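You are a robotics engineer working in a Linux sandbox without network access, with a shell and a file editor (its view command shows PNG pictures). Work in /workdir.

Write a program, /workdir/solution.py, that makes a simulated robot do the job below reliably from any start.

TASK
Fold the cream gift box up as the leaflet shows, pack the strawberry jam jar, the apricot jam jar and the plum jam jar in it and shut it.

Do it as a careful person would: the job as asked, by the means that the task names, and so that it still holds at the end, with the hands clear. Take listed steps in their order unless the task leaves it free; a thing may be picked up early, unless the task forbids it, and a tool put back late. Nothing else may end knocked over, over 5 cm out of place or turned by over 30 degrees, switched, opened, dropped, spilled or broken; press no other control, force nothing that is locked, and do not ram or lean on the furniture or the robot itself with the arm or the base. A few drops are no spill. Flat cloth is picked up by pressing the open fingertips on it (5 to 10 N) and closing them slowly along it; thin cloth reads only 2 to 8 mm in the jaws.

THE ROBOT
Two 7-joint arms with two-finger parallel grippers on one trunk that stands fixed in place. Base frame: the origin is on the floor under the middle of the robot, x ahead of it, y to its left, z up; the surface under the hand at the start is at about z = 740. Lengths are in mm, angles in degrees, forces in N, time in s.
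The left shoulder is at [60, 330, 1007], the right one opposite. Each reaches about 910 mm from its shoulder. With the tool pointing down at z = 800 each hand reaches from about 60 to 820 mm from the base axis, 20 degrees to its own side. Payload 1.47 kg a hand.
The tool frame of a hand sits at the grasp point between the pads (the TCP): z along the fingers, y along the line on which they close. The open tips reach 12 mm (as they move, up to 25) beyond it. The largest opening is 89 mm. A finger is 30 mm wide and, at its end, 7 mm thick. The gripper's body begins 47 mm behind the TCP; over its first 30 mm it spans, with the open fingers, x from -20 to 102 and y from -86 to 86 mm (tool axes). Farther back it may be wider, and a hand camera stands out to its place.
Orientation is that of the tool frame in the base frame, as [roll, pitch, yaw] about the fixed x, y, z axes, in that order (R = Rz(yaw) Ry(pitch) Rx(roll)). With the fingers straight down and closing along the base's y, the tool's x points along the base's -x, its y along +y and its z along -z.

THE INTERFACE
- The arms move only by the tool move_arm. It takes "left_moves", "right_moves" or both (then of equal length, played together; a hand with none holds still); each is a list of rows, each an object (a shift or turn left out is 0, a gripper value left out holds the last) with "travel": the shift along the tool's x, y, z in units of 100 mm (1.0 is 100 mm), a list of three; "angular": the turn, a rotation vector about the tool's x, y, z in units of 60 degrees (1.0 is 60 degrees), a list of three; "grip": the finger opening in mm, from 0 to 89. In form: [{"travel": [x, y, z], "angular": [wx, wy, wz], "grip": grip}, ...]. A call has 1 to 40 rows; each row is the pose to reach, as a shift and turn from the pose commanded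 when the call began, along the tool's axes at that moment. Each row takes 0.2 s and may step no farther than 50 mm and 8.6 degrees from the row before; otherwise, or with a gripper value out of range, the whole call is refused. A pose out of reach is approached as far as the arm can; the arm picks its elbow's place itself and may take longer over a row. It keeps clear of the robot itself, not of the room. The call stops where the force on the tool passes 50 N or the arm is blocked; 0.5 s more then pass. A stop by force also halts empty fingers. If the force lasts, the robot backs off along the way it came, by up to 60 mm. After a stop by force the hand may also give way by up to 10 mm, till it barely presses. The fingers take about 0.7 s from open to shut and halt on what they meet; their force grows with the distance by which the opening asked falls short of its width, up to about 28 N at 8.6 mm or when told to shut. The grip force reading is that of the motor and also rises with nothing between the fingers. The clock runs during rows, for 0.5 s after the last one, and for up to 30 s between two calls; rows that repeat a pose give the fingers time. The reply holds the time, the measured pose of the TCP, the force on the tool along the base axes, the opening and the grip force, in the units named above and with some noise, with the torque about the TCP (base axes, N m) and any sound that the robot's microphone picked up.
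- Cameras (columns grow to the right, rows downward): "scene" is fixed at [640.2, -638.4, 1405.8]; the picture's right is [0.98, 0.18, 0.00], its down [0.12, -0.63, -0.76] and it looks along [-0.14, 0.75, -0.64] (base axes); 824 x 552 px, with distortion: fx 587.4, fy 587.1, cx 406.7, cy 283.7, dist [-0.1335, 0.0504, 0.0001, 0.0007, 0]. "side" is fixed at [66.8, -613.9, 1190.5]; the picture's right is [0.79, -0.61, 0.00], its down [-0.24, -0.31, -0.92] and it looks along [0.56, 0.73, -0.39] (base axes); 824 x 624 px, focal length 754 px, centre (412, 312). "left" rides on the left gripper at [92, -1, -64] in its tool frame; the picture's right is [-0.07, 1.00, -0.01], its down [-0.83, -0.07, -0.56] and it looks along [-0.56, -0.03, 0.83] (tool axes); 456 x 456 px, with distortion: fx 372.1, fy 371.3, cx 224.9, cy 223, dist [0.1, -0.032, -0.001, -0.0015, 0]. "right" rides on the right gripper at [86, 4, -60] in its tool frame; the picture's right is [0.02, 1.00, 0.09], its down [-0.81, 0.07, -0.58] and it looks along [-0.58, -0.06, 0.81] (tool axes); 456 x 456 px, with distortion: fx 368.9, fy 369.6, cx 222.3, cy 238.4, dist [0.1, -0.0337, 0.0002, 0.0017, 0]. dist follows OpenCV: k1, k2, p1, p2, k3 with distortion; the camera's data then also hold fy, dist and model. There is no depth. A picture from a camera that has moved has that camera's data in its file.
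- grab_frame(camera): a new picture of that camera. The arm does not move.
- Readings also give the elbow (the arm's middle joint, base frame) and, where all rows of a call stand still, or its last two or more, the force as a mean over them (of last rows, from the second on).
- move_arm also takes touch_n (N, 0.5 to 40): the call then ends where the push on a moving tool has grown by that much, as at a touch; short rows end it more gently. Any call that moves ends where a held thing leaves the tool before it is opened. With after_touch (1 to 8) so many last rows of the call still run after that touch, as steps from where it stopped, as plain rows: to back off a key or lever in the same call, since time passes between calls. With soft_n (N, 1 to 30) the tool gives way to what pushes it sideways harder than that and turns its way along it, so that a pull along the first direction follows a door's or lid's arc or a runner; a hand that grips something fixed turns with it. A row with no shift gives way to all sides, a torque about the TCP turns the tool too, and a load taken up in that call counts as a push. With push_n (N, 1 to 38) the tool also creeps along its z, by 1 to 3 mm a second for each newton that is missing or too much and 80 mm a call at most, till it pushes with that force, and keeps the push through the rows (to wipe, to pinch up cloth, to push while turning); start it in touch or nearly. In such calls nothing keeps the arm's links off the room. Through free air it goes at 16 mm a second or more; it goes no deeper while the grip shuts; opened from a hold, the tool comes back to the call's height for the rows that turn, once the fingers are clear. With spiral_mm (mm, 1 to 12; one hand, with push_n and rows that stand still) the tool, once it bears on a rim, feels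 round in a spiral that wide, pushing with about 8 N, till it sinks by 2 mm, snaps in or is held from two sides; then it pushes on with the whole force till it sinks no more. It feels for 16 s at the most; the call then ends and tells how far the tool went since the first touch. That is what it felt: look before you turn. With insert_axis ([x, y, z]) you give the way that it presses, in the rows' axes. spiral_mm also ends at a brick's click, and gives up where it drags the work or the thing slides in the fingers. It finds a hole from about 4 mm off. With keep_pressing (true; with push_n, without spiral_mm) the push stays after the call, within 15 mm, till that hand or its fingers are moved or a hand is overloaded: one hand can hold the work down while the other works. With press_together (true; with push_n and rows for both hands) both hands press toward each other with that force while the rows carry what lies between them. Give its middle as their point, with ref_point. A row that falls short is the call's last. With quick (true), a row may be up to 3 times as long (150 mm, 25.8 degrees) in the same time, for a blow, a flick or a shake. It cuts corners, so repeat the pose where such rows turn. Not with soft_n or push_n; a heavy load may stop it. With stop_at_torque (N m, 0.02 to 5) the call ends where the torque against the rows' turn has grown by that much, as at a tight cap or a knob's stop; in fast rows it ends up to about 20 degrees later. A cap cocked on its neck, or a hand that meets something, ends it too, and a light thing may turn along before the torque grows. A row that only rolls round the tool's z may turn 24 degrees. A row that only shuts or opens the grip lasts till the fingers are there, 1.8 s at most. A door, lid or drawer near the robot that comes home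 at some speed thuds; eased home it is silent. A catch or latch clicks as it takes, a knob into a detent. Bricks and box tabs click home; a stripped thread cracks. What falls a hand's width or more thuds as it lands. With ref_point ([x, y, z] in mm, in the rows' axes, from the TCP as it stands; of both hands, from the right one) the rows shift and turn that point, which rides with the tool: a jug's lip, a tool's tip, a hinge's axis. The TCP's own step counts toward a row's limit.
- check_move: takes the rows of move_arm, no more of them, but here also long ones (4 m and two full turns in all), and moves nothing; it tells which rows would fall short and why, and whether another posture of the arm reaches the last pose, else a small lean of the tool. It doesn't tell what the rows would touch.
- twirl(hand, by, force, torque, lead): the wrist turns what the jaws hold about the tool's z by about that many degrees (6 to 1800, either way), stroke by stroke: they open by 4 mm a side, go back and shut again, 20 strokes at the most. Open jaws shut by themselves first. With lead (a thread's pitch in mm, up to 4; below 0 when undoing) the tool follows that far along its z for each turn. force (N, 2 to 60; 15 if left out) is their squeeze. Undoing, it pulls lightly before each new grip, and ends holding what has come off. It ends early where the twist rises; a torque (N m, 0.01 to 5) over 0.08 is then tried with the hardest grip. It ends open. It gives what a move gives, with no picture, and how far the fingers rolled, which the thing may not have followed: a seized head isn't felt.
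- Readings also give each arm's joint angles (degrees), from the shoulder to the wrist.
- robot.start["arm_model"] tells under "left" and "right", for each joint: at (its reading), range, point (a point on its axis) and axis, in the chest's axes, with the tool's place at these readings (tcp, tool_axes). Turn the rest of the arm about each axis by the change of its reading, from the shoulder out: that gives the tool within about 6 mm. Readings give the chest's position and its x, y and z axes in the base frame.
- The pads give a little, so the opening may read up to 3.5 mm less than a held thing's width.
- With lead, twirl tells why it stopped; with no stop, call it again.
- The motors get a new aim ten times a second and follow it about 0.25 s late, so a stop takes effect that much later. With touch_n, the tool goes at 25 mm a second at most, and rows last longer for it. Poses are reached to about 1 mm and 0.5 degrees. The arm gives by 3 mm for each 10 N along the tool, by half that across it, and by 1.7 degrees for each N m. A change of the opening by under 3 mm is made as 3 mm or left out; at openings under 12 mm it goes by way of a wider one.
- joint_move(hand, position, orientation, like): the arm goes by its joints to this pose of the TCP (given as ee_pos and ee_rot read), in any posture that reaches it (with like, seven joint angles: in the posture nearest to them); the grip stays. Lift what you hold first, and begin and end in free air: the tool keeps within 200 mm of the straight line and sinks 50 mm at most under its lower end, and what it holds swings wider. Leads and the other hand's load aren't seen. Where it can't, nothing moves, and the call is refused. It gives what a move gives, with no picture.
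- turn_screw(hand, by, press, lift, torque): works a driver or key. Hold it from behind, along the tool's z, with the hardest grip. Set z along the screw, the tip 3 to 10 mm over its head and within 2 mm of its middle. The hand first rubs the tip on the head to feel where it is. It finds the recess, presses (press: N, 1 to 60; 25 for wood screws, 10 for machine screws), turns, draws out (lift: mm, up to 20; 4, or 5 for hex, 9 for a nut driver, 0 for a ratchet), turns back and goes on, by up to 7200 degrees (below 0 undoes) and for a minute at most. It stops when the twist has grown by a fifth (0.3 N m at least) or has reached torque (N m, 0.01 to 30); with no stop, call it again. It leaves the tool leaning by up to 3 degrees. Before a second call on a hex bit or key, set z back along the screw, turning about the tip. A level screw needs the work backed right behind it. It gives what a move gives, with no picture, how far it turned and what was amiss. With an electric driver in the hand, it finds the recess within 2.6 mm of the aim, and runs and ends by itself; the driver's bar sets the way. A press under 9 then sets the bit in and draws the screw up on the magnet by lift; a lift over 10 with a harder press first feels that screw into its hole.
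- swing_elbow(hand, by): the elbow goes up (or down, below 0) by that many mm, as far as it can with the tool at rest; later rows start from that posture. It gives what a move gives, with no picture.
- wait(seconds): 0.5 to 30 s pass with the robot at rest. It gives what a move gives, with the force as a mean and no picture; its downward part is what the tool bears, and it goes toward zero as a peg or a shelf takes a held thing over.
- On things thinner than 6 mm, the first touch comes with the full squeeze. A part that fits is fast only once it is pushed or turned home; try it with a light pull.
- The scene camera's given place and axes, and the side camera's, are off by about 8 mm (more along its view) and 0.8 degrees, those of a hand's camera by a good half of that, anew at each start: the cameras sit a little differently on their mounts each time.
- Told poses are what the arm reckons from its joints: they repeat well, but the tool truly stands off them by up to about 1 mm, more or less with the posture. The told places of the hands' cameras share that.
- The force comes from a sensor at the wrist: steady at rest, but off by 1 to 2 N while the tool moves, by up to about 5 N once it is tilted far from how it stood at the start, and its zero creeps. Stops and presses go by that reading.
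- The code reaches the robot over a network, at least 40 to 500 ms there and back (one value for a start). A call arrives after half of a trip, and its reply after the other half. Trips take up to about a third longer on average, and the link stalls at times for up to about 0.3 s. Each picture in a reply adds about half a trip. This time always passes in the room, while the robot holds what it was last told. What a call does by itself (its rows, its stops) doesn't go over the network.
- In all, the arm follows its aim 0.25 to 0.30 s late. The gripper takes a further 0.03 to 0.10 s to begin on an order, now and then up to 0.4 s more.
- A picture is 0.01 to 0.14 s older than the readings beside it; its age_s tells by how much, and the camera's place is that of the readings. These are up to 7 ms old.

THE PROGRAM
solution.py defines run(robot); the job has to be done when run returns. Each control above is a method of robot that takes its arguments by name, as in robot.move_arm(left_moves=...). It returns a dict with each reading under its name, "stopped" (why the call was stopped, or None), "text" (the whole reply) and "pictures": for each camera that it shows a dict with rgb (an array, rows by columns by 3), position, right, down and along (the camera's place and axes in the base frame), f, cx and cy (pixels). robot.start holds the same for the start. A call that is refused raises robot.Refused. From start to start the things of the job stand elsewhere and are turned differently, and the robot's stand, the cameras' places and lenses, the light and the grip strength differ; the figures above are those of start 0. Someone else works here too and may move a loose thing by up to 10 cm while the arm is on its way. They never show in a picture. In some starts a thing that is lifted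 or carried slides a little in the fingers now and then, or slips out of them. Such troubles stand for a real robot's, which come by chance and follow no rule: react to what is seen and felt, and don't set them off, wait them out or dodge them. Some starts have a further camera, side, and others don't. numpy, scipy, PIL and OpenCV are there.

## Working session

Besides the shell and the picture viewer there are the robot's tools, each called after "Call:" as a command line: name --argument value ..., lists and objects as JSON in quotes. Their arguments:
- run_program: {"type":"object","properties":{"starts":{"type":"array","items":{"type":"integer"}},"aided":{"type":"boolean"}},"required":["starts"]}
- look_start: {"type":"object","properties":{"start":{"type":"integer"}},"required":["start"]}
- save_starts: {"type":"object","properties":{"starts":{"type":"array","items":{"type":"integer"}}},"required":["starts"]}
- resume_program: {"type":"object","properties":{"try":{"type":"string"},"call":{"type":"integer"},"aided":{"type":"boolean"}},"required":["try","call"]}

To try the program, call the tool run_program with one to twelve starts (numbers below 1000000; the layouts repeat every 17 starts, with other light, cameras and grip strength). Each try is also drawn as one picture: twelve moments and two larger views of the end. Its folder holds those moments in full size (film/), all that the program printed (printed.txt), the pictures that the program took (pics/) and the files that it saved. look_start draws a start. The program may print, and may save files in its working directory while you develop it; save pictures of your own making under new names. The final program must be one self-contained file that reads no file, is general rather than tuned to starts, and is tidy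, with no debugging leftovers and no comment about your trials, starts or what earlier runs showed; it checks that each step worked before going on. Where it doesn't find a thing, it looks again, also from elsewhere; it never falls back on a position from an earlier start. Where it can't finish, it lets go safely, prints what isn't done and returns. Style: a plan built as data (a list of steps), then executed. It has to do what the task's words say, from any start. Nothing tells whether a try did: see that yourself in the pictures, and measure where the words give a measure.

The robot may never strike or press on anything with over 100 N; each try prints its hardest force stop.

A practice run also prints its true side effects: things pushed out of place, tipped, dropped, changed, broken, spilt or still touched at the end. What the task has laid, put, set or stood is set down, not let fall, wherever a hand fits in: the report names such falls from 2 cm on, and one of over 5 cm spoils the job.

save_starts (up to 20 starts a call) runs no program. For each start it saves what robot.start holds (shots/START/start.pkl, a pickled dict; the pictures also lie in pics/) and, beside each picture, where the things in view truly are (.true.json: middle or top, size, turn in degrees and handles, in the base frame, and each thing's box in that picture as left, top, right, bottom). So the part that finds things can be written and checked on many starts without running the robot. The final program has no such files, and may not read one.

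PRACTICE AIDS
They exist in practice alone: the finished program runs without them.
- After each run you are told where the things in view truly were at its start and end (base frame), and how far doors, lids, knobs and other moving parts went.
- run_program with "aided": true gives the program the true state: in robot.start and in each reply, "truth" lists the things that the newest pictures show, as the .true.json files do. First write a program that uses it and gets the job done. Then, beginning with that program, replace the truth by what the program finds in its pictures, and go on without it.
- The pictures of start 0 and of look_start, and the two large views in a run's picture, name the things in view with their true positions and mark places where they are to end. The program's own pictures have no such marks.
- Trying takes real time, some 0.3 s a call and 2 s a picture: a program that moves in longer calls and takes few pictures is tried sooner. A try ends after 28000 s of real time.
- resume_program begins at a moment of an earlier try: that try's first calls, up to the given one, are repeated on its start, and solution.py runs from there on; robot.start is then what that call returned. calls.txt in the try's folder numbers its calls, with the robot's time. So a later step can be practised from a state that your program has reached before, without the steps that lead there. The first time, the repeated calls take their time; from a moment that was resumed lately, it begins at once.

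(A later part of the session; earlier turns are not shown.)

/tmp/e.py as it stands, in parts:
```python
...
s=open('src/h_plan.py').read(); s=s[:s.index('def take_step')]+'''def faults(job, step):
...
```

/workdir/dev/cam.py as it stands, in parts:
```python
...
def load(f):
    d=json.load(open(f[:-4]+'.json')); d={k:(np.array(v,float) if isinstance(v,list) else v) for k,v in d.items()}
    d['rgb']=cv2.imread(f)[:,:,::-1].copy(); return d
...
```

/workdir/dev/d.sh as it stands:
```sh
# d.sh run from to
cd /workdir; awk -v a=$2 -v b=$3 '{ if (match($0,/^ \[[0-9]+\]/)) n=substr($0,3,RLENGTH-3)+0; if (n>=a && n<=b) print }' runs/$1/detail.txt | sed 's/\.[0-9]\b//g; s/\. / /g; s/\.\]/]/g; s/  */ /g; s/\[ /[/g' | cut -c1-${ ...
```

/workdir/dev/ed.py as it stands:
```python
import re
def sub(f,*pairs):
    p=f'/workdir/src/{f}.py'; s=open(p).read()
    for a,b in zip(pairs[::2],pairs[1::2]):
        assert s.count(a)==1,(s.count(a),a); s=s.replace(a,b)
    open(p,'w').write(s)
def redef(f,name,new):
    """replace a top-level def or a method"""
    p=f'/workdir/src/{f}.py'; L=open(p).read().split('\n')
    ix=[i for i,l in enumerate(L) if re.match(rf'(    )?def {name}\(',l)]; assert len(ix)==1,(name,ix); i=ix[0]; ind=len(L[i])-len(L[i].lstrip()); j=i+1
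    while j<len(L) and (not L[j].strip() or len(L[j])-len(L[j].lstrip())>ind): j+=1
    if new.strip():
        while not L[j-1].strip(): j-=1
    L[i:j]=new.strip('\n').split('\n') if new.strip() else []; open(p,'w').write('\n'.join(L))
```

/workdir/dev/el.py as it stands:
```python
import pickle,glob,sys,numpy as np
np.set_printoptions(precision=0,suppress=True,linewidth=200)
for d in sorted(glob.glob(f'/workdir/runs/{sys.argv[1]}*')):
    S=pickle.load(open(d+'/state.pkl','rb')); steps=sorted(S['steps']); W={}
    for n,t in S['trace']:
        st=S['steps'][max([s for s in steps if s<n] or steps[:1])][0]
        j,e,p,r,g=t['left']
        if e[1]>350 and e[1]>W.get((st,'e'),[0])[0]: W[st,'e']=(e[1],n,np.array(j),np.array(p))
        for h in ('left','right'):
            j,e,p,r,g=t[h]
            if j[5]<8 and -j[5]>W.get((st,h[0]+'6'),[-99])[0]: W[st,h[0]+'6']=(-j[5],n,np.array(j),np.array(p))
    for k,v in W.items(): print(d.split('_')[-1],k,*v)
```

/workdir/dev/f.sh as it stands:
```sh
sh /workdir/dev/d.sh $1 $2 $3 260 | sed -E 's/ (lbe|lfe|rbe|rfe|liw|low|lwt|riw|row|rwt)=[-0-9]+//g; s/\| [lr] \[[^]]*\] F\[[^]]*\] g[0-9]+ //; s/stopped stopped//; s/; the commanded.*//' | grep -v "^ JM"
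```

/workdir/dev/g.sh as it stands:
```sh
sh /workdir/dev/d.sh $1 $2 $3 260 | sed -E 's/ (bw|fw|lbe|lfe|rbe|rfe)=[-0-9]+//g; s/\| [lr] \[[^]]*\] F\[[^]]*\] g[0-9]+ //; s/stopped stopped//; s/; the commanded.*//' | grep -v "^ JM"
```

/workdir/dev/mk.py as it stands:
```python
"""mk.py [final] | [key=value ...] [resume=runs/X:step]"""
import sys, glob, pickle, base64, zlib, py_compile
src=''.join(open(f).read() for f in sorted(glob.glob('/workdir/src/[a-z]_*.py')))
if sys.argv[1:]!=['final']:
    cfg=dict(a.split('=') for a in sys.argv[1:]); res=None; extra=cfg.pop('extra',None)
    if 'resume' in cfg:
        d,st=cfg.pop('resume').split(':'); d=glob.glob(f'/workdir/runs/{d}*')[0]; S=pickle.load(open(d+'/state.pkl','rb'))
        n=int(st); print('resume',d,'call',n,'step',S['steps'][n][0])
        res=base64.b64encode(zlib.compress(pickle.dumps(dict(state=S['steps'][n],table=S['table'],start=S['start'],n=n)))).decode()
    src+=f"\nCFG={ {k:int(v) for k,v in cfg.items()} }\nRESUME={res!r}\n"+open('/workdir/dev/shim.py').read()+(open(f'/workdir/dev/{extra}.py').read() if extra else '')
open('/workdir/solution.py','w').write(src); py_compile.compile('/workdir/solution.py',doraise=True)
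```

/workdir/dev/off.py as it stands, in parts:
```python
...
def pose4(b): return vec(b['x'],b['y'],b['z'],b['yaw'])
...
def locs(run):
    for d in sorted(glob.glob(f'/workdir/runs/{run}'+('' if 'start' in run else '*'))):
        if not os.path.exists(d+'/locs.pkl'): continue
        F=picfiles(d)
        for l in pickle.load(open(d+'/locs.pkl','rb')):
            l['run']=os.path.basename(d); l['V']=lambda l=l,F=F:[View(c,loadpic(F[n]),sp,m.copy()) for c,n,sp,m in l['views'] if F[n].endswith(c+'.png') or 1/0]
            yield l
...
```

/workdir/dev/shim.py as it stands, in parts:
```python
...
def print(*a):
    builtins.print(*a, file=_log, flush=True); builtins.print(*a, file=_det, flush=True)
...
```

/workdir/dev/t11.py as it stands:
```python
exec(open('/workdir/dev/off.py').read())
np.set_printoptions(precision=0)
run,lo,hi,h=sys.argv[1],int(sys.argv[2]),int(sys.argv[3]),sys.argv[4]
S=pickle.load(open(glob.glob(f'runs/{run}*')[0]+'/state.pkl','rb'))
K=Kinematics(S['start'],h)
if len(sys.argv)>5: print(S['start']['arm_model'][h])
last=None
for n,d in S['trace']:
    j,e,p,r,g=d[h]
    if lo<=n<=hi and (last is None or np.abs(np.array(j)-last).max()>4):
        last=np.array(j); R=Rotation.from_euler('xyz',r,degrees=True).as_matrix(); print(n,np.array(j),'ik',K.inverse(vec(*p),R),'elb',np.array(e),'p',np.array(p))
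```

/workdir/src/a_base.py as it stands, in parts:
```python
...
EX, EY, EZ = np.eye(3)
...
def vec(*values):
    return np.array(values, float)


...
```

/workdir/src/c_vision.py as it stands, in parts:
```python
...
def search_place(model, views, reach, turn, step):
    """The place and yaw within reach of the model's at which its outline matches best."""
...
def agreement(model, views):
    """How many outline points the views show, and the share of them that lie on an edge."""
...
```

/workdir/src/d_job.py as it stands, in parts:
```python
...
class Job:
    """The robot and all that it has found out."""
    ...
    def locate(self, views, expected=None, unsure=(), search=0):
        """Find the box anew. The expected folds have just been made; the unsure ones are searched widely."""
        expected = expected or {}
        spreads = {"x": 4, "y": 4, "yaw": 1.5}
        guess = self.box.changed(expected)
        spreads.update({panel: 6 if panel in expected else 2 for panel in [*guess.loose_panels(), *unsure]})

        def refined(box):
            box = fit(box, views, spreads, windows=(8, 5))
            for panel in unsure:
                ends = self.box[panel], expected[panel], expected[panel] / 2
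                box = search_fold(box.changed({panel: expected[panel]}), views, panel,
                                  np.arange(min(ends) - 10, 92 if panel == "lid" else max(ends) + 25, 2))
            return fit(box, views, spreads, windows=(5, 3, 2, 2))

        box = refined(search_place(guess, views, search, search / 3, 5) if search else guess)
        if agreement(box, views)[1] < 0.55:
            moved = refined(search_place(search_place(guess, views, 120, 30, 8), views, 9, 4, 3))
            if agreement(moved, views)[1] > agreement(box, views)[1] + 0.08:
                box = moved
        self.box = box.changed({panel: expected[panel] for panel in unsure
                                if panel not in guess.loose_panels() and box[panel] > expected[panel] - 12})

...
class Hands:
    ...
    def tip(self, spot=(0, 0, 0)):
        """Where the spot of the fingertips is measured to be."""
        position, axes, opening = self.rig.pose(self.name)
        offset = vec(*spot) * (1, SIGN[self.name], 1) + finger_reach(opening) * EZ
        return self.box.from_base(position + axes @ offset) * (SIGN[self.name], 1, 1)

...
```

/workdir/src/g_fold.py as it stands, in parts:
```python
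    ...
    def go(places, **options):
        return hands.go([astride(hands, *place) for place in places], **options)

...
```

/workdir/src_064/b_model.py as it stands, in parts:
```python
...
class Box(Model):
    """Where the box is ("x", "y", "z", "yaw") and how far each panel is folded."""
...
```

Call:
resume_program --try "runs/065_start15" --call 327 --aided true

```text
start 15: the program ran to its end; ended at 565 s after 22 calls; force stops 0; side effects: jam box is still touched; jam box left side is still touched; jam box left inner is still touched; picture: runs/068_start15/film.png
truly, at the start (base frame, mm): cream gift box middle [621.0, -327.0, 749.0], turned -48.0 degrees; strawberry jam jar middle [742.0, -80.0, 768.0], turned -108.0 degrees; cream gift box inside top [624.0, -324.0, 751.0], turned -48.0 degrees; apricot jam jar middle [635.0, -74.0, 768.0], turned -92.0 degrees; plum jam jar middle [798.0, -28.0, 768.0], turned -14.0 degrees; cream gift box left front ear middle [481.0, -299.0, 749.0], turned to -0.0 degrees (shut 90.0, open 0.0); cream gift box left wall top middle [516.0, -212.0, 749.0], turned to 0.0 degrees (shut 90.0, open 0.0); cream gift box left outer wall middle [538.0, -236.0, 749.0], turned to -0.0 degrees (shut 90.0, open 0.0); cream gift box left inner wall middle [495.0, -189.0, 749.0], turned to 0.0 degrees (shut 90.0, open 0.0); cream gift box front wall middle [558.0, -384.0, 749.0], turned to 0.0 degrees (shut 90.0, open 0.0); mixer handle middle [287.0, -464.0, 766.0], turned -42.0 degrees; cream gift box left back ear middle [606.0, -185.0, 749.0], turned to 0.0 degrees (shut 90.0, open 0.0); new cartridge middle [419.0, -592.0, 787.0], turned -144.0 degrees; cream gift box right front ear middle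 [636.0, -469.0, 749.0], turned to -0.0 degrees (shut 90.0, open 0.0); cream gift box back wall middle [684.0, -269.0, 749.0], turned to -0.0 degrees (shut 90.0, open 0.0); cartridge middle [488.0, -605.0, 787.0], turned -138.0 degrees
truly, at the end (base frame, mm): cream gift box middle [563.0, -265.0, 749.0], turned -97.0 degrees; cream gift box inside top [567.0, -266.0, 751.0], turned -97.0 degrees; apricot jam jar middle [711.0, 64.0, 768.0], turned -78.0 degrees; plum jam jar middle [798.0, -28.0, 768.0], turned -14.0 degrees; cream gift box left inner wall middle [574.0, -179.0, 780.0], turned to 102.0 degrees (shut 90.0, open 0.0); cream gift box left outer wall middle [575.0, -172.0, 779.0], turned to 89.6 degrees (shut 90.0, open 0.0); cream gift box left wall top middle [574.0, -176.0, 808.0], turned to 78.4 degrees (shut 90.0, open 0.0); cream gift box left front ear middle [540.0, -171.0, 780.0], turned to 89.5 degrees (shut 90.0, open 0.0); cream gift box right outer wall middle [548.0, -387.0, 750.0], turned to 0.2 degrees (shut 90.0, open 0.0); cream gift box front wall middle [504.0, -258.0, 778.0], turned to 83.5 degrees (shut 90.0, open 0.0); cream gift box right front ear middle [475.0, -365.0, 775.0], turned to -37.5 degrees (shut 90.0, open 0.0); cream gift box back wall middle [623.0, -273.0, 778.0], turned to 83.4 degrees (shut 90.0, open 0.0); cream gift box right back ear middle [625.0, -382.0, 775.0], turned to -41.1 degrees (shut 90.0, open 0.0); cream gift box right wall top middle [544.0, -419.0, 750.0], turned to 1.1 degrees (shut 90.0, open 0.0); cream gift box left lid wing middle [645.0, -171.0, 863.0], turned to 0.0 degrees (shut 90.0, open 0.0); cream gift box right lid wing middle [619.0, -376.0, 863.0], turned to 0.0 degrees (shut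 90.0, open 0.0)
truly, parts that move: cream gift box left front ear turns from 90 (shut) to 0 (open) degrees: -0 at the start, -0 to 89.9 on the way, 89.5 at the end; cream gift box left wall top turns from 90 (shut) to 0 (open) degrees: 0 at the start, 0 to 78.4 on the way, 78.4 at the end; cream gift box left outer wall turns from 90 (shut) to 0 (open) degrees: -0 at the start, -0 to 90.3 on the way, 89.6 at the end; cream gift box left inner wall turns from 90 (shut) to 0 (open) degrees: 0 at the start, 0 to 113.5 on the way, 102 at the end; cream gift box front wall turns from 90 (shut) to 0 (open) degrees: 0 at the start, 0 to 83.5 on the way, 83.5 at the end; cream gift box left back ear turns from 90 (shut) to 0 (open) degrees: 0 at the start, 0 to 89.9 on the way, 89.5 at the end; cream gift box right front ear turns from 90 (shut) to 0 (open) degrees: -0 at the start, -37.5 to -0 on the way, -37.5 at the end; cream gift box back wall turns from 90 (shut) to 0 (open) degrees: -0 at the start, -0 to 83.5 on the way, 83.4 at the end
```

```bash
cd /workdir && sh dev/g.sh 068_start15 331 365
```

```text
 [331] 530 |*l [79 -3 21] F[0 -0 1] g33 liw=92 low=88 lwt=60 @563,-265,747/-96/0
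 [332] 541 |*l [90 -4 22] F[4 -1 -1] g9 liw=113 low=90 lwt=66 @563,-265,747/-96/0
 [333] 543 |*l [90 -4 22] F[0 -1 2] g9 liw=114 low=90 lwt=66 @563,-265,747/-96/0
 [334] 544 |*l [90 -4 22] F[-2 -0 6 ] g9 liw=114 low=90 lwt=66 @563,-265,747/-96/0
 [335] 546 |*l [90 -4 22] F[-4 0 7 ] g9 liw=114 low=90 lwt=66 @563,-265,747/-96/0
 [336] 548 |*l [90 -4 22] F[-4 0 10] g9 liw=114 low=90 lwt=66 @563,-265,747/-96/0
 [337] 550 |*l [90 -4 22 ] F[-4 -2 14] g9 liw=113 low=90 lwt=67 @563,-265,747/-96/0
 [338] 551 |*l [90 -4 21] F[-6 -0 16] g9 liw=112 low=90 lwt=68 @563,-265,747/-96/0
 [339] 553 |*l [90 -4 21] F[-5 -1 19] g9 liw=110 low=90 lwt=70 @563,-265,747/-96/0
 [340] 555 |*l [90 -3 20] F[-6 -2 21 ] g9 liw=108 low=90 lwt=72 @563,-265,747/-96/0
 [341] 557 |*l [90 -3 19] F[-8 -0 22] g9 liw=106 low=90 lwt=74 @563,-265,747/-97/0
 [342] 558 |*l [90 -3 19] F[-5 -2 27] g9 liw=105 low=90 lwt=75 @563,-265,747/-97/0
 [343] 560 |*l [90 -3 19] F[-6 -2 29] g9 liw=104 low=90 lwt=76 @563,-265,747/-97/0
 [344] 562 |*l [90 -3 18] F[-6 -2 32] g9 liw=102 low=90 lwt=78 @563,-265,747/-97/0
 joints [28, 55, 30, 72, -45, 50, -115] [283, 181, 1133] [-18, 22, 19, 125, -13, 33, 106]
 !! 344  in row 5 (left hand): the arm was blocked
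 SETBACK stopped in row 5 (left hand): the arm was blocked
 [345] 564 | r [60 -6 2] F[-1 -0 22] g31 liw=102 low=90 lwt=78 @563,-265,747/-97/0
HALT
```

```bash
cd /workdir && python3 - <<'E'
import sys; sys.path.insert(0,'/workdir/dev')
from ed import *
redef('g_fold','draw_down','''
def draw_down(hands, pinch):
    """Pull the pinched walls down ever harder, bearing on the inner one, so that its tabs enter their slots."""
    clicks, level, offset = hands.rig.clicks, hands.tip()[2], vec(3, 0, -7)
    for _ in range(12):
        hands.go([pinch._replace(point=pinch.point + offset)], step=1.5, rest=2)
        force, sunk = hands.force(), level - hands.tip()[2]
        if hands.rig.clicks > clicks or np.linalg.norm(force) > 38 or sunk > 12 or offset[2] + sunk < -26:
            break
        offset += (*(force[:2] + (10, 0)) / 4, -3)
    hands.go([pinch._replace(point=pinch.point - (sunk + 3) * EZ)], step=2, rest=1)
''')
E
sh dev/f.sh 067_start15 625 710; python3 dev/t11.py 067_start15 680 700 right | cut -c1-50
```

```text
 [627] 1007 | r [249 -59 169] F[-0 -0 0 ] g60 fw=89 @562,-269,747/-84/0
 [628] 1012 |*l [230 -30 209] F[0 -0 0] g30 |*r [230 -30 209] F[-0 -1 -0] g29 bw=89 fw=89 @562,-269,747/-84/0
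 [629] 1013 |*l [149 54 199] F[0 0 0] g30 |*r [149 53 199] F[-0 -1 0] g29 bw=89 fw=89 @562,-269,747/-84/0
 [630] 1014 |*l [116 54 129] F[0 0 1] g30 |*r [116 53 128] F[-0 -1 0] g29 bw=89 fw=89 @562,-269,747/-84/0
 [631] 1016 |*l [116 54 127] F[0 0 0] g2 |*r [115 53 127] F[-0 -0 0 ] g2 bw=90 fw=89 @560,-270,747/-84/0
 [632] 1020 |*l [79 20 128] F[1 -0 1] g2 |*r [78 20 127] F[-0 -1 0] g3 bw=90 fw=89 llw=96 rlw=95 @560,-269,747/-84/0
 [633] 1024 |*l [115 15 169] F[1 0 0] g30 |*r [114 14 169] F[-0 -1 -0] g30 bw=90 fw=89 llw=48 rlw=47 @560,-269,747/-84/0
 [634] 1025 | r [114 14 169] F[-0 -1 0 ] g30 bw=90 fw=89 llw=48 rlw=47 @560,-269,747/-84/0
 [635] 1027 |*l [149 24 174] F[0 0 0 ] g50 |*r [149 24 175 ] F[-0 -1 0] g50 bw=90 fw=89 llw=48 rlw=47 @560,-269,747/-84/0
 [636] 1028 | r [149 24 174] F[-0 -1 0] g50 bw=90 fw=89 llw=48 rlw=47 @560,-269,747/-84/0
 loc 538 0.58 err[-1 -0 0 0] llw=46(48) rlw=47(47)
32 [640] t=1028 fold the lid's wings
 [641] 1033 | r [149 29 174] F[-0 -1 0] g50 llw=48 rlw=47 @560,-269,747/-84/0
 [642] 1035 |*l [149 47 112] F[0 0 0] g44 |*r [148 47 113 ] F[-0 -1 0] g44 llw=48 rlw=47 @560,-269,747/-84/0
 [643] 1038 |*l [86 44 112] F[3 0 -0] g45 |*r [86 43 112] F[0 -1 -0] g44 llw=95 l=-2 rlw=101 @563,-271,747/-86/0
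 [644] 1040 |*l [60 57 113] F[4 -0 -0] g8 |*r [61 55 112] F[2 -2 1] g8 llw=162 rlw=172 @559,-282,747/-85/0
 [645] 1042 |*l [139 42 113] F[0 -0 0] g56 |*r [139 41 112] F[-1 -1 0] g55 llw=85 rlw=92 @560,-283,747/-84/0
 [646] 1044 |*l [151 25 175 ] F[0 -0 -0] g51 |*r [150 24 175] F[-0 -1 0] g50 llw=85 rlw=92 @560,-283,747/-84/0
 [647] 1045 | r [150 24 174] F[-0 -1 0] g50 llw=85 rlw=92 @560,-283,747/-84/0
 loc 550 0.43 err[-2 6 0 -0] llw=95(85) rlw=64(92)
 [652] 1054 |*l [208 25 189] F[0 0 0] g88 |*r [181 -64 190] F[-0 -0 0 ] g88 llw=85 rlw=92 @560,-283,747/-84/0
 [653] 1055 | r [181 -64 190] F[-0 -0 -0 ] g88 llw=85 rlw=92 @560,-283,747/-84/0
 loc 488 0.73 err[-0 -0 0 -0] llw=85(85) rlw=93(92)
33 [657] t=1055 bend the tuck flap
 [658] 1063 |*r [150 -39 245] F[-0 -0 -0] g0 llw=85 rlw=92 @560,-283,747/-84/0
 [659] 1066 |*r [1 59 240] F[-0 -0 0] g0 bw=90 llw=85 rlw=92 @560,-283,747/-84/0
 [660] 1068 |*r [0 59 224 ] F[-0 -0 0] g0 bw=90 llw=85 rlw=92 @560,-283,747/-84/0
 [661] 1069 |*r [0 59 220] F[-1 -0 0] g0 bw=90 llw=85 rlw=91 @560,-283,747/-84/0
 !! 661  in row 6 (right hand): the force on the tool changed by as much as was asked
 [662] 1076 |*r [-0 -12 146] F[-1 -1 2] g0 bw=90 fw=90 llw=85 l=8 rlw=91 tf=103 @560,-283,747/-84/0
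 [663] 1078 |*r [-0 -16 202] F[-0 -1 0 ] g0 bw=90 fw=90 llw=85 rlw=91 tf=53 @560,-283,747/-84/0
 [664] 1079 |*r [-0 -16 232] F[-0 -0 -0] g0 bw=90 fw=90 llw=85 rlw=91 tf=53 @560,-283,747/-84/0
 [665] 1083 |*r [109 0 240] F[-0 -1 0 ] g50 llw=85 rlw=91 tf=53 @560,-283,747/-84/0
 [666] 1084 | r [109 0 240] F[-0 -1 -0] g50 llw=85 rlw=91 tf=53 @560,-283,747/-84/0
 loc 561 0.67 err[-1 -0 0 -0] tf=51(53)
34 [670] t=1084 back the box
 [671] 1088 | r [109 1 240] F[-0 -1 -0] g50 llw=85 rlw=91 tf=53 @560,-283,747/-84/0
 [672] 1091 |*l [111 103 69] F[0 0 -0] g0 bw=90 fw=90 llw=85 rlw=91 tf=53 @560,-283,747/-84/0
 [673] 1093 |*l [42 88 38 ] F[0 0 -0] g0 bw=90 fw=90 llw=85 rlw=91 tf=53 @560,-283,747/-84/0
 [674] 1095 |*l [42 72 38] F[0 1 0] g0 bw=90 fw=90 llw=85 rlw=91 tf=52 @560,-283,747/-84/0
 [675] 1096 | r [109 0 240] F[-0 -1 -0] g50 bw=90 fw=90 llw=85 rlw=91 tf=52 @559,-283,747/-84/0
 loc 435 0.72 err[-2 -0 0 -0] 
35 [679] t=1096 shut the lid
 [680] 1101 |*r [-35 31 219] F[-0 -1 0 ] g34 bw=90 fw=90 llw=85 rlw=91 tf=52 @559,-283,747/-84/0
 [681] 1104 |*r [-35 -17 138] F[-0 -0 2] g48 bw=91 fw=90 llw=85 l=31 rlw=91 tf=77 @559,-283,747/-84/0
 [682] 1107 |*r [-35 -26 115] F[-0 -2 3] g48 bw=91 fw=90 llw=88 l=45 rlw=91 tf=79 @559,-283,747/-84/0
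 [683] 1108 |*r [-35 -25 103] F[-0 -3 2] g48 bw=91 fw=90 llw=88 l=50 rlw=91 tf=91 @560,-283,747/-84/0
 [684] 1110 |*r [-34 -23 97] F[-0 -3 2] g42 bw=91 fw=90 llw=88 l=54 rlw=91 tf=105 @560,-284,747/-84/0
 [685] 1111 |*r [-34 -24 89] F[-0 -3 2] g39 bw=91 fw=90 llw=88 l=58 rlw=91 tf=110 @560,-284,747/-84/0
 [686] 1114 |*r [-34 -25 82] F[-0 -2 2] g39 bw=91 fw=90 llw=88 l=62 rlw=91 tf=114 @560,-284,747/-84/0
 !! J6 686
 [687] 1115 |*r [-35 -29 73] F[-1 -3 1] g39 bw=91 fw=90 llw=88 l=69 rlw=91 tf=111 @559,-283,747/-84/0
 !! J6 687
 [688] 1117 |*r [-35 -30 70 ] F[-1 -1 4] g43 bw=91 fw=88 llw=88 l=71 rlw=91 tf=109 @560,-283,747/-84/0
 !! J6 688
 [689] 1119 |*r [-34 -38 71] F[-0 -1 2] g48 bw=91 fw=89 llw=88 l=73 rlw=91 tf=101 @557,-284,747/-84/0
 [690] 1120 |*r [-34 -40 72] F[-0 -1 2] g48 bw=91 fw=89 llw=89 l=77 rlw=91 tf=100 @557,-284,747/-84/0
 [691] 1122 |*r [-35 -41 68] F[-0 -1 2] g48 bw=91 fw=89 llw=89 l=84 rlw=91 tf=95 @557,-284,747/-84/0
 [692] 1123 |*r [-35 -42 62] F[-0 -1 0] g48 bw=91 fw=89 llw=89 l=91 rlw=91 tf=89 @557,-284,747/-84/0
 [693] 1125 |*r [-35 -41 102] F[-0 -1 -0] g48 bw=91 fw=89 llw=89 l=91 tf=89 @557,-284,747/-84/0
 [694] 1126 |*r [-35 -42 192] F[-0 -1 -0] g48 bw=91 fw=89 llw=89 l=91 rlw=91 tf=89 @557,-284,747/-84/0
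 [695] 1131 |*r [110 -71 235] F[-0 -1 -0] g60 bw=91 fw=89 llw=89 l=91 rlw=91 tf=89 @557,-284,747/-84/0
 !! 695 right hand out of reach, approached as far as the arm can row 19 (row 19: joint 1, 7 at its end (1 is at the shoulder); short by 35 mm and 1 degrees)
 [696] 1132 |*r [110 -72 203] F[-0 -1 -0] g60 bw=91 fw=89 llw=89 l=91 rlw=91 tf=89 @557,-284,747/-84/0
 !! 696 right hand out of reach, approached as far as the arm can row 1 (row 1: joint 1, 7 at its end (1 is at the shoulder); short by 11 mm and 0 degrees)
 [697] 1133 |*r [109 -74 170] F[-0 -0 0] g60 bw=91 fw=89 llw=89 l=91 tf=89 @557,-284,747/-84/0
 !! 697 right hand out of reach, approached as far as the arm can row 1 (row 1: joint 1, 7 at its end (1 is at the shoulder); short by 21 mm and 1 degrees)
 [698] 1134 |*r [109 -73 160] F[-0 -1 -0] g60 bw=91 fw=89 llw=89 l=91 tf=89 @557,-284,747/-84/0
 !! 698 right hand out of reach, approached as far as the arm can row 1 (row 1: joint 1, 7 at its end (1 is at the shoulder); short by 11 mm and 1 degrees)
 [699] 1135 | r [109 -73 160] F[-0 -1 -0] g60 bw=91 fw=89 llw=89 l=91 tf=89 @557,-284,747/-84/0
 loc 211 0.52 err[-1 0 0 0 ] l=91(91)
36 [703] t=1135 take the hands away
 [704] 1145 |*l [39 92 38] F[0 0 -0] g0 bw=91 fw=89 l=91 rlw=91 tf=89 @557,-284,747/-84/0
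 [705] 1147 |*l [108 107 77] F[1 0 0] g0 bw=91 fw=89 l=91 rlw=91 tf=89 @557,-284,747/-84/0
 [706] 1150 | r [109 -73 160] F[-0 -1 -0] g60 bw=91 fw=89 l=91 rlw=91 tf=89 @557,-284,747/-84/0
 [707] 1152 |*l [200 0 169] F[0 0 0] g59 bw=91 fw=89 l=91 rlw=91 tf=89 @557,-284,747/-84/0
 [708] 1153 | r [109 -73 160] F[-0 -1 -0] g60 bw=91 fw=89 l=91 rlw=91 tf=89 @557,-284,747/-84/0
 loc 228 0.56 err[-0 0 0 -0] l=94(91) tf=82(89)
The box is folded, packed and shut.
END
680 [-131.  -15.  135.   99.   12.   71.  -94.] ik
681 [-126.   -8.  134.  120.    7.   55.  -91.] ik
683 [-123.   -4.  132.  133.    3.   36.  -88.] ik
684 [-121.    1.  131.  142.   -5.   21.  -81.] ik
685 [-123.    2.  130.  149.  -18.    8.  -71.] ik
686 [-125.   -1.  127.  151.  -44.   -4.  -48.] ik
687 [-102.  -14.  101.  152.  -57.  -17.  -32.] ik
689 [-138.   -0.  148.  148.   -7.   11.  -79.] ik
690 [-137.   -6.  147.  136.    4.   34.  -88.] ik
691 [-139.  -14.  147.  124.   10.   50.  -93.] ik
693 [-137.  -13.  145.  118.    9.   59.  -92.] ik
694 [-132.   -6.  140.  110.    4.   73.  -89.] ik
695 [-174.    7.  166.  118.   -1.   69.  175.] ik
696 [-173.    6.  164.  122.   -1.   63.  176.] ik
697 [-171.    4.  162.  126.   -1.   58.  176.] ik
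```

```bash
cd /workdir && python3 dev/t11.py 067_start15 440 680 right | cut -c1-95 | awk 'NR%2==0' | tail -22; cat > dev/j3.py <<'E'
import sys,glob,pickle,numpy as np
for a in sys.argv[1:]:
  for d in sorted(glob.glob(f'/workdir/runs/{a}*')):
    S=pickle.load(open(d+'/state.pkl','rb')); st=sorted((n,v[0]) for n,v in S['steps'].items()); out=''
    for h in ('left','right'):
        bad={}
        for n,t in S['trace']:
            j=t[h][0]; s=[i for m,i in st if m<n][-1:]
            for k,v,lim in (('j3',j[2],70),('j7',j[6],173)):
                if abs(v)>lim and s: bad.setdefault(k,{}).setdefault(s[0],[]).append(abs(v))
        out+=f' {h[0]}: '+' '.join(k+'='+','.join(f'{s}'+(f'({max(v):.0f})' if k=='j3' else '') for s,v in b.items()) for k,b in bad.items())
    print(d.split('/')[-1],out)
E
python3 dev/j3.py 063 065 066 067
```

```text
446 [ 106.  -68.  -88.  116.  -70.   82. -132.] ik [  -3.   12.    0.  122.   -0.   46. -176.] 
458 [ 45.  -3. -68. 125.  -4.  57. 162.] ik [-24.  -1.   0. 125.  -0.  57. 160.] elb [  96. -36
621 [-10.   9. -14. 111.   3.  60. 145.] ik [-23.   8.   0. 112.   0.  60. 147.] elb [ 151. -35
629 [ -27.   28.   13.   80.   15.   81. -114.] ik [ -17.   28.    0.   79.   20.   82. -118.] 
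632 [ -9.   3.   7. 134.   0.  21.  -2.] ik [ -2.   3.   0. 134.   1.  21.  -3.] elb [ 128. -33
635 [ -34.   36.   11.   79.   32.   91. -126.] ik [ -26.   35.    0.   79.   37.   93. -129.] 
643 [ -33.   42.   14.   85.   38.   84. -130.] ik [ -23.   41.    0.   85.   46.   89. -134.] 
646 [ -35.   34.   12.   81.   32.   90. -126.] ik [ -27.   34.    0.   81.   37.   93. -129.] 
658 [ -89.   42.  100.  104.  -42.   86. -147.] ik [ -13.    1.    0.  107.    0.   71. -178.] 
662 [ -98.   36.  102.  142.  -74.   32. -107.] ik [   5.   -9.    0.  150.   -0.    8. -159.] 
664 [ -97.   42.  115.  130.  -52.   57. -122.] ik [   5.  -15.    0.  134.   -0.   39. -159.] 
680 [-131.  -15.  135.   99.   12.   71.  -94.] ik [  9.  11.   0.  99.   0.  70. -86.] elb [ 1
063_start1  l:  r: 
063_start13  l:  r: j7=26,27,28,29,30
063_start14  l:  r: j7=25 j3=25(126)
063_start3  l:  r: 
063_start5  l: j7=27 r: 
063_start6  l:  r: 
063_start7  l:  r: 
063_start8  l:  r: j7=26,27,28,29
065_start10  l: j7=18 r: j7=8
065_start15  l: j7=18 j3=18(78) r: 
066_start10  l: j7=26 r: j3=26(88),27(88),28(88),29(88),30(149),31(132),32(132)
067_start15  l:  r: j3=20(82),21(142),22(147),23(140),24(137),25(95),26(80),33(115),34(105),35(166),36(162) j7=23,35,36
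```

```bash
cd /workdir && python3 - <<'E'
import sys; sys.path.insert(0,'/workdir/dev')
from ed import *
sub('d_job','''        if agreement(box, views)[1] < 0.55:
            moved = refined(search_place(search_place(guess, views, 120, 30, 8), views, 9, 4, 3))
            if agreement(moved, views)[1] > agreement(box, views)[1] + 0.08:
                box = moved
''','''        for wanted, reach, turn, step in ((0.65, 20, 5, 4), (0.55, 120, 30, 8)):
            if agreement(box, views)[1] < wanted:
                moved = refined(search_place(search_place(guess, views, reach, turn, step), views, 9, 4, 3))
                if agreement(moved, views)[1] > agreement(box, views)[1] + 0.08:
                    box = moved
''')
E
cd dev; cat > t24.py <<'E'
from off import *
np.set_printoptions(precision=1)
for r in sys.argv[1:]:
  for l in locs(r):
    if not l['truth'] or 'slide' in l['step']: continue
    V=l['V'](); g=Box(l['got']); a=agreement(g,V)
    e0=pose4(g)-pose4(Box(l['truth']))
    if a[1]>0.65 and np.abs(e0[:2]).max()<2.5: continue
    job=Job.__new__(Job); job.box=Box(l['prior']); t0=time.time(); job.locate(V,l['expected'],l['unsure']); e=pose4(job.box)-pose4(Box(l['truth']))
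    if max(np.abs(e0[:2]).max(),np.abs(e[:2]).max())>2.5: print(l['run'][4:],l['step'][:22],a[0],round(a[1],2),e0[[0,1,3]],'->',round(agreement(job.box,V)[1],2),e[[0,1,3]])
E
python3 t24.py 063 065 066 067
```

```text
start1 shut the lid 233 0.49 [0.6 5.  0.5] -> 0.42 [0.8 5.  0.3]
start5 shut the lid 225 0.74 [ 1.   4.3 -0.7] -> 0.8 [ 1.1  3.4 -1.1]
start5 shut the lid 229 0.76 [ 1.1  4.2 -0.6] -> 0.81 [ 1.1  4.1 -0.5]
start5 shut the lid 239 0.7 [ 1.4  5.3 -0.2] -> 0.78 [ 1.4  4.8 -0.4]
start6 shut the lid 195 0.85 [ 1.2  3.2 -0.8] -> 0.8 [ 0.5  2.5 -0.5]
start7 shut the lid 237 0.68 [ 2.9  3.1 -0.9] -> 0.79 [ 2.6  3.2 -0.7]
start7 shut the lid 248 0.59 [ 2.6  0.6 -1.4] -> 0.69 [ 1.1  1.5 -0.3]
start7 shut the lid 232 0.7 [ 3.4  3.7 -1.2] -> 0.83 [ 2.2  3.2 -0.5]
start7 shut the lid 254 0.59 [ 2.6  1.2 -1.3] -> 0.75 [ 0.9  1.5 -0.2]
start7 shut the lid 251 0.61 [ 2.6  3.4 -0.9] -> 0.81 [ 2.2  3.2 -0.7]
start8 shut the lid 232 0.51 [ 1.   2.7 -0.6] -> 0.51 [ 1.   2.7 -0.6]
start15 fold the front wall up 373 0.69 [-2.6 -0.5  0.9] -> 0.69 [-2.6 -0.5  0.9]
start15 raise the right side 426 0.51 [-1.   0.5  0.5] -> 0.6 [4.7 1.3 0.9]
start15 roll the right inner w 229 0.51 [ 4.3  0.4 -0.9] -> 0.51 [ 4.3  0.4 -0.9]
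start15 fold the lid's wings 550 0.43 [-2.1  6.1 -0.1] -> 0.64 [-1.4 -0.4 -0.1]
```

```bash
cd /workdir && python3 - <<'E'
import sys; sys.path.insert(0,'/workdir/dev')
from ed import *
sub('d_job','''        for wanted, reach, turn, step in ((0.65, 20, 5, 4), (0.55, 120, 30, 8)):
            if agreement(box, views)[1] < wanted:
''','''        for reach, turn, step in ((20, 5, 4), (120, 30, 8)):
            if agreement(box, views)[1] < 0.55:
''','[1] + 0.08:','[1] + 0.12:')
E
python3 dev/el.py 066; python3 dev/mk.py
```

```text
start10 (31, 'e') 369.2 565 [-24.  34.  50. 105.  26.  33. -84.] [627.  28. 929.]
start10 (32, 'e') 374.1 649 [-16.  66.  46.  64.  16.  61. -99.] [715.  62. 864.]
```

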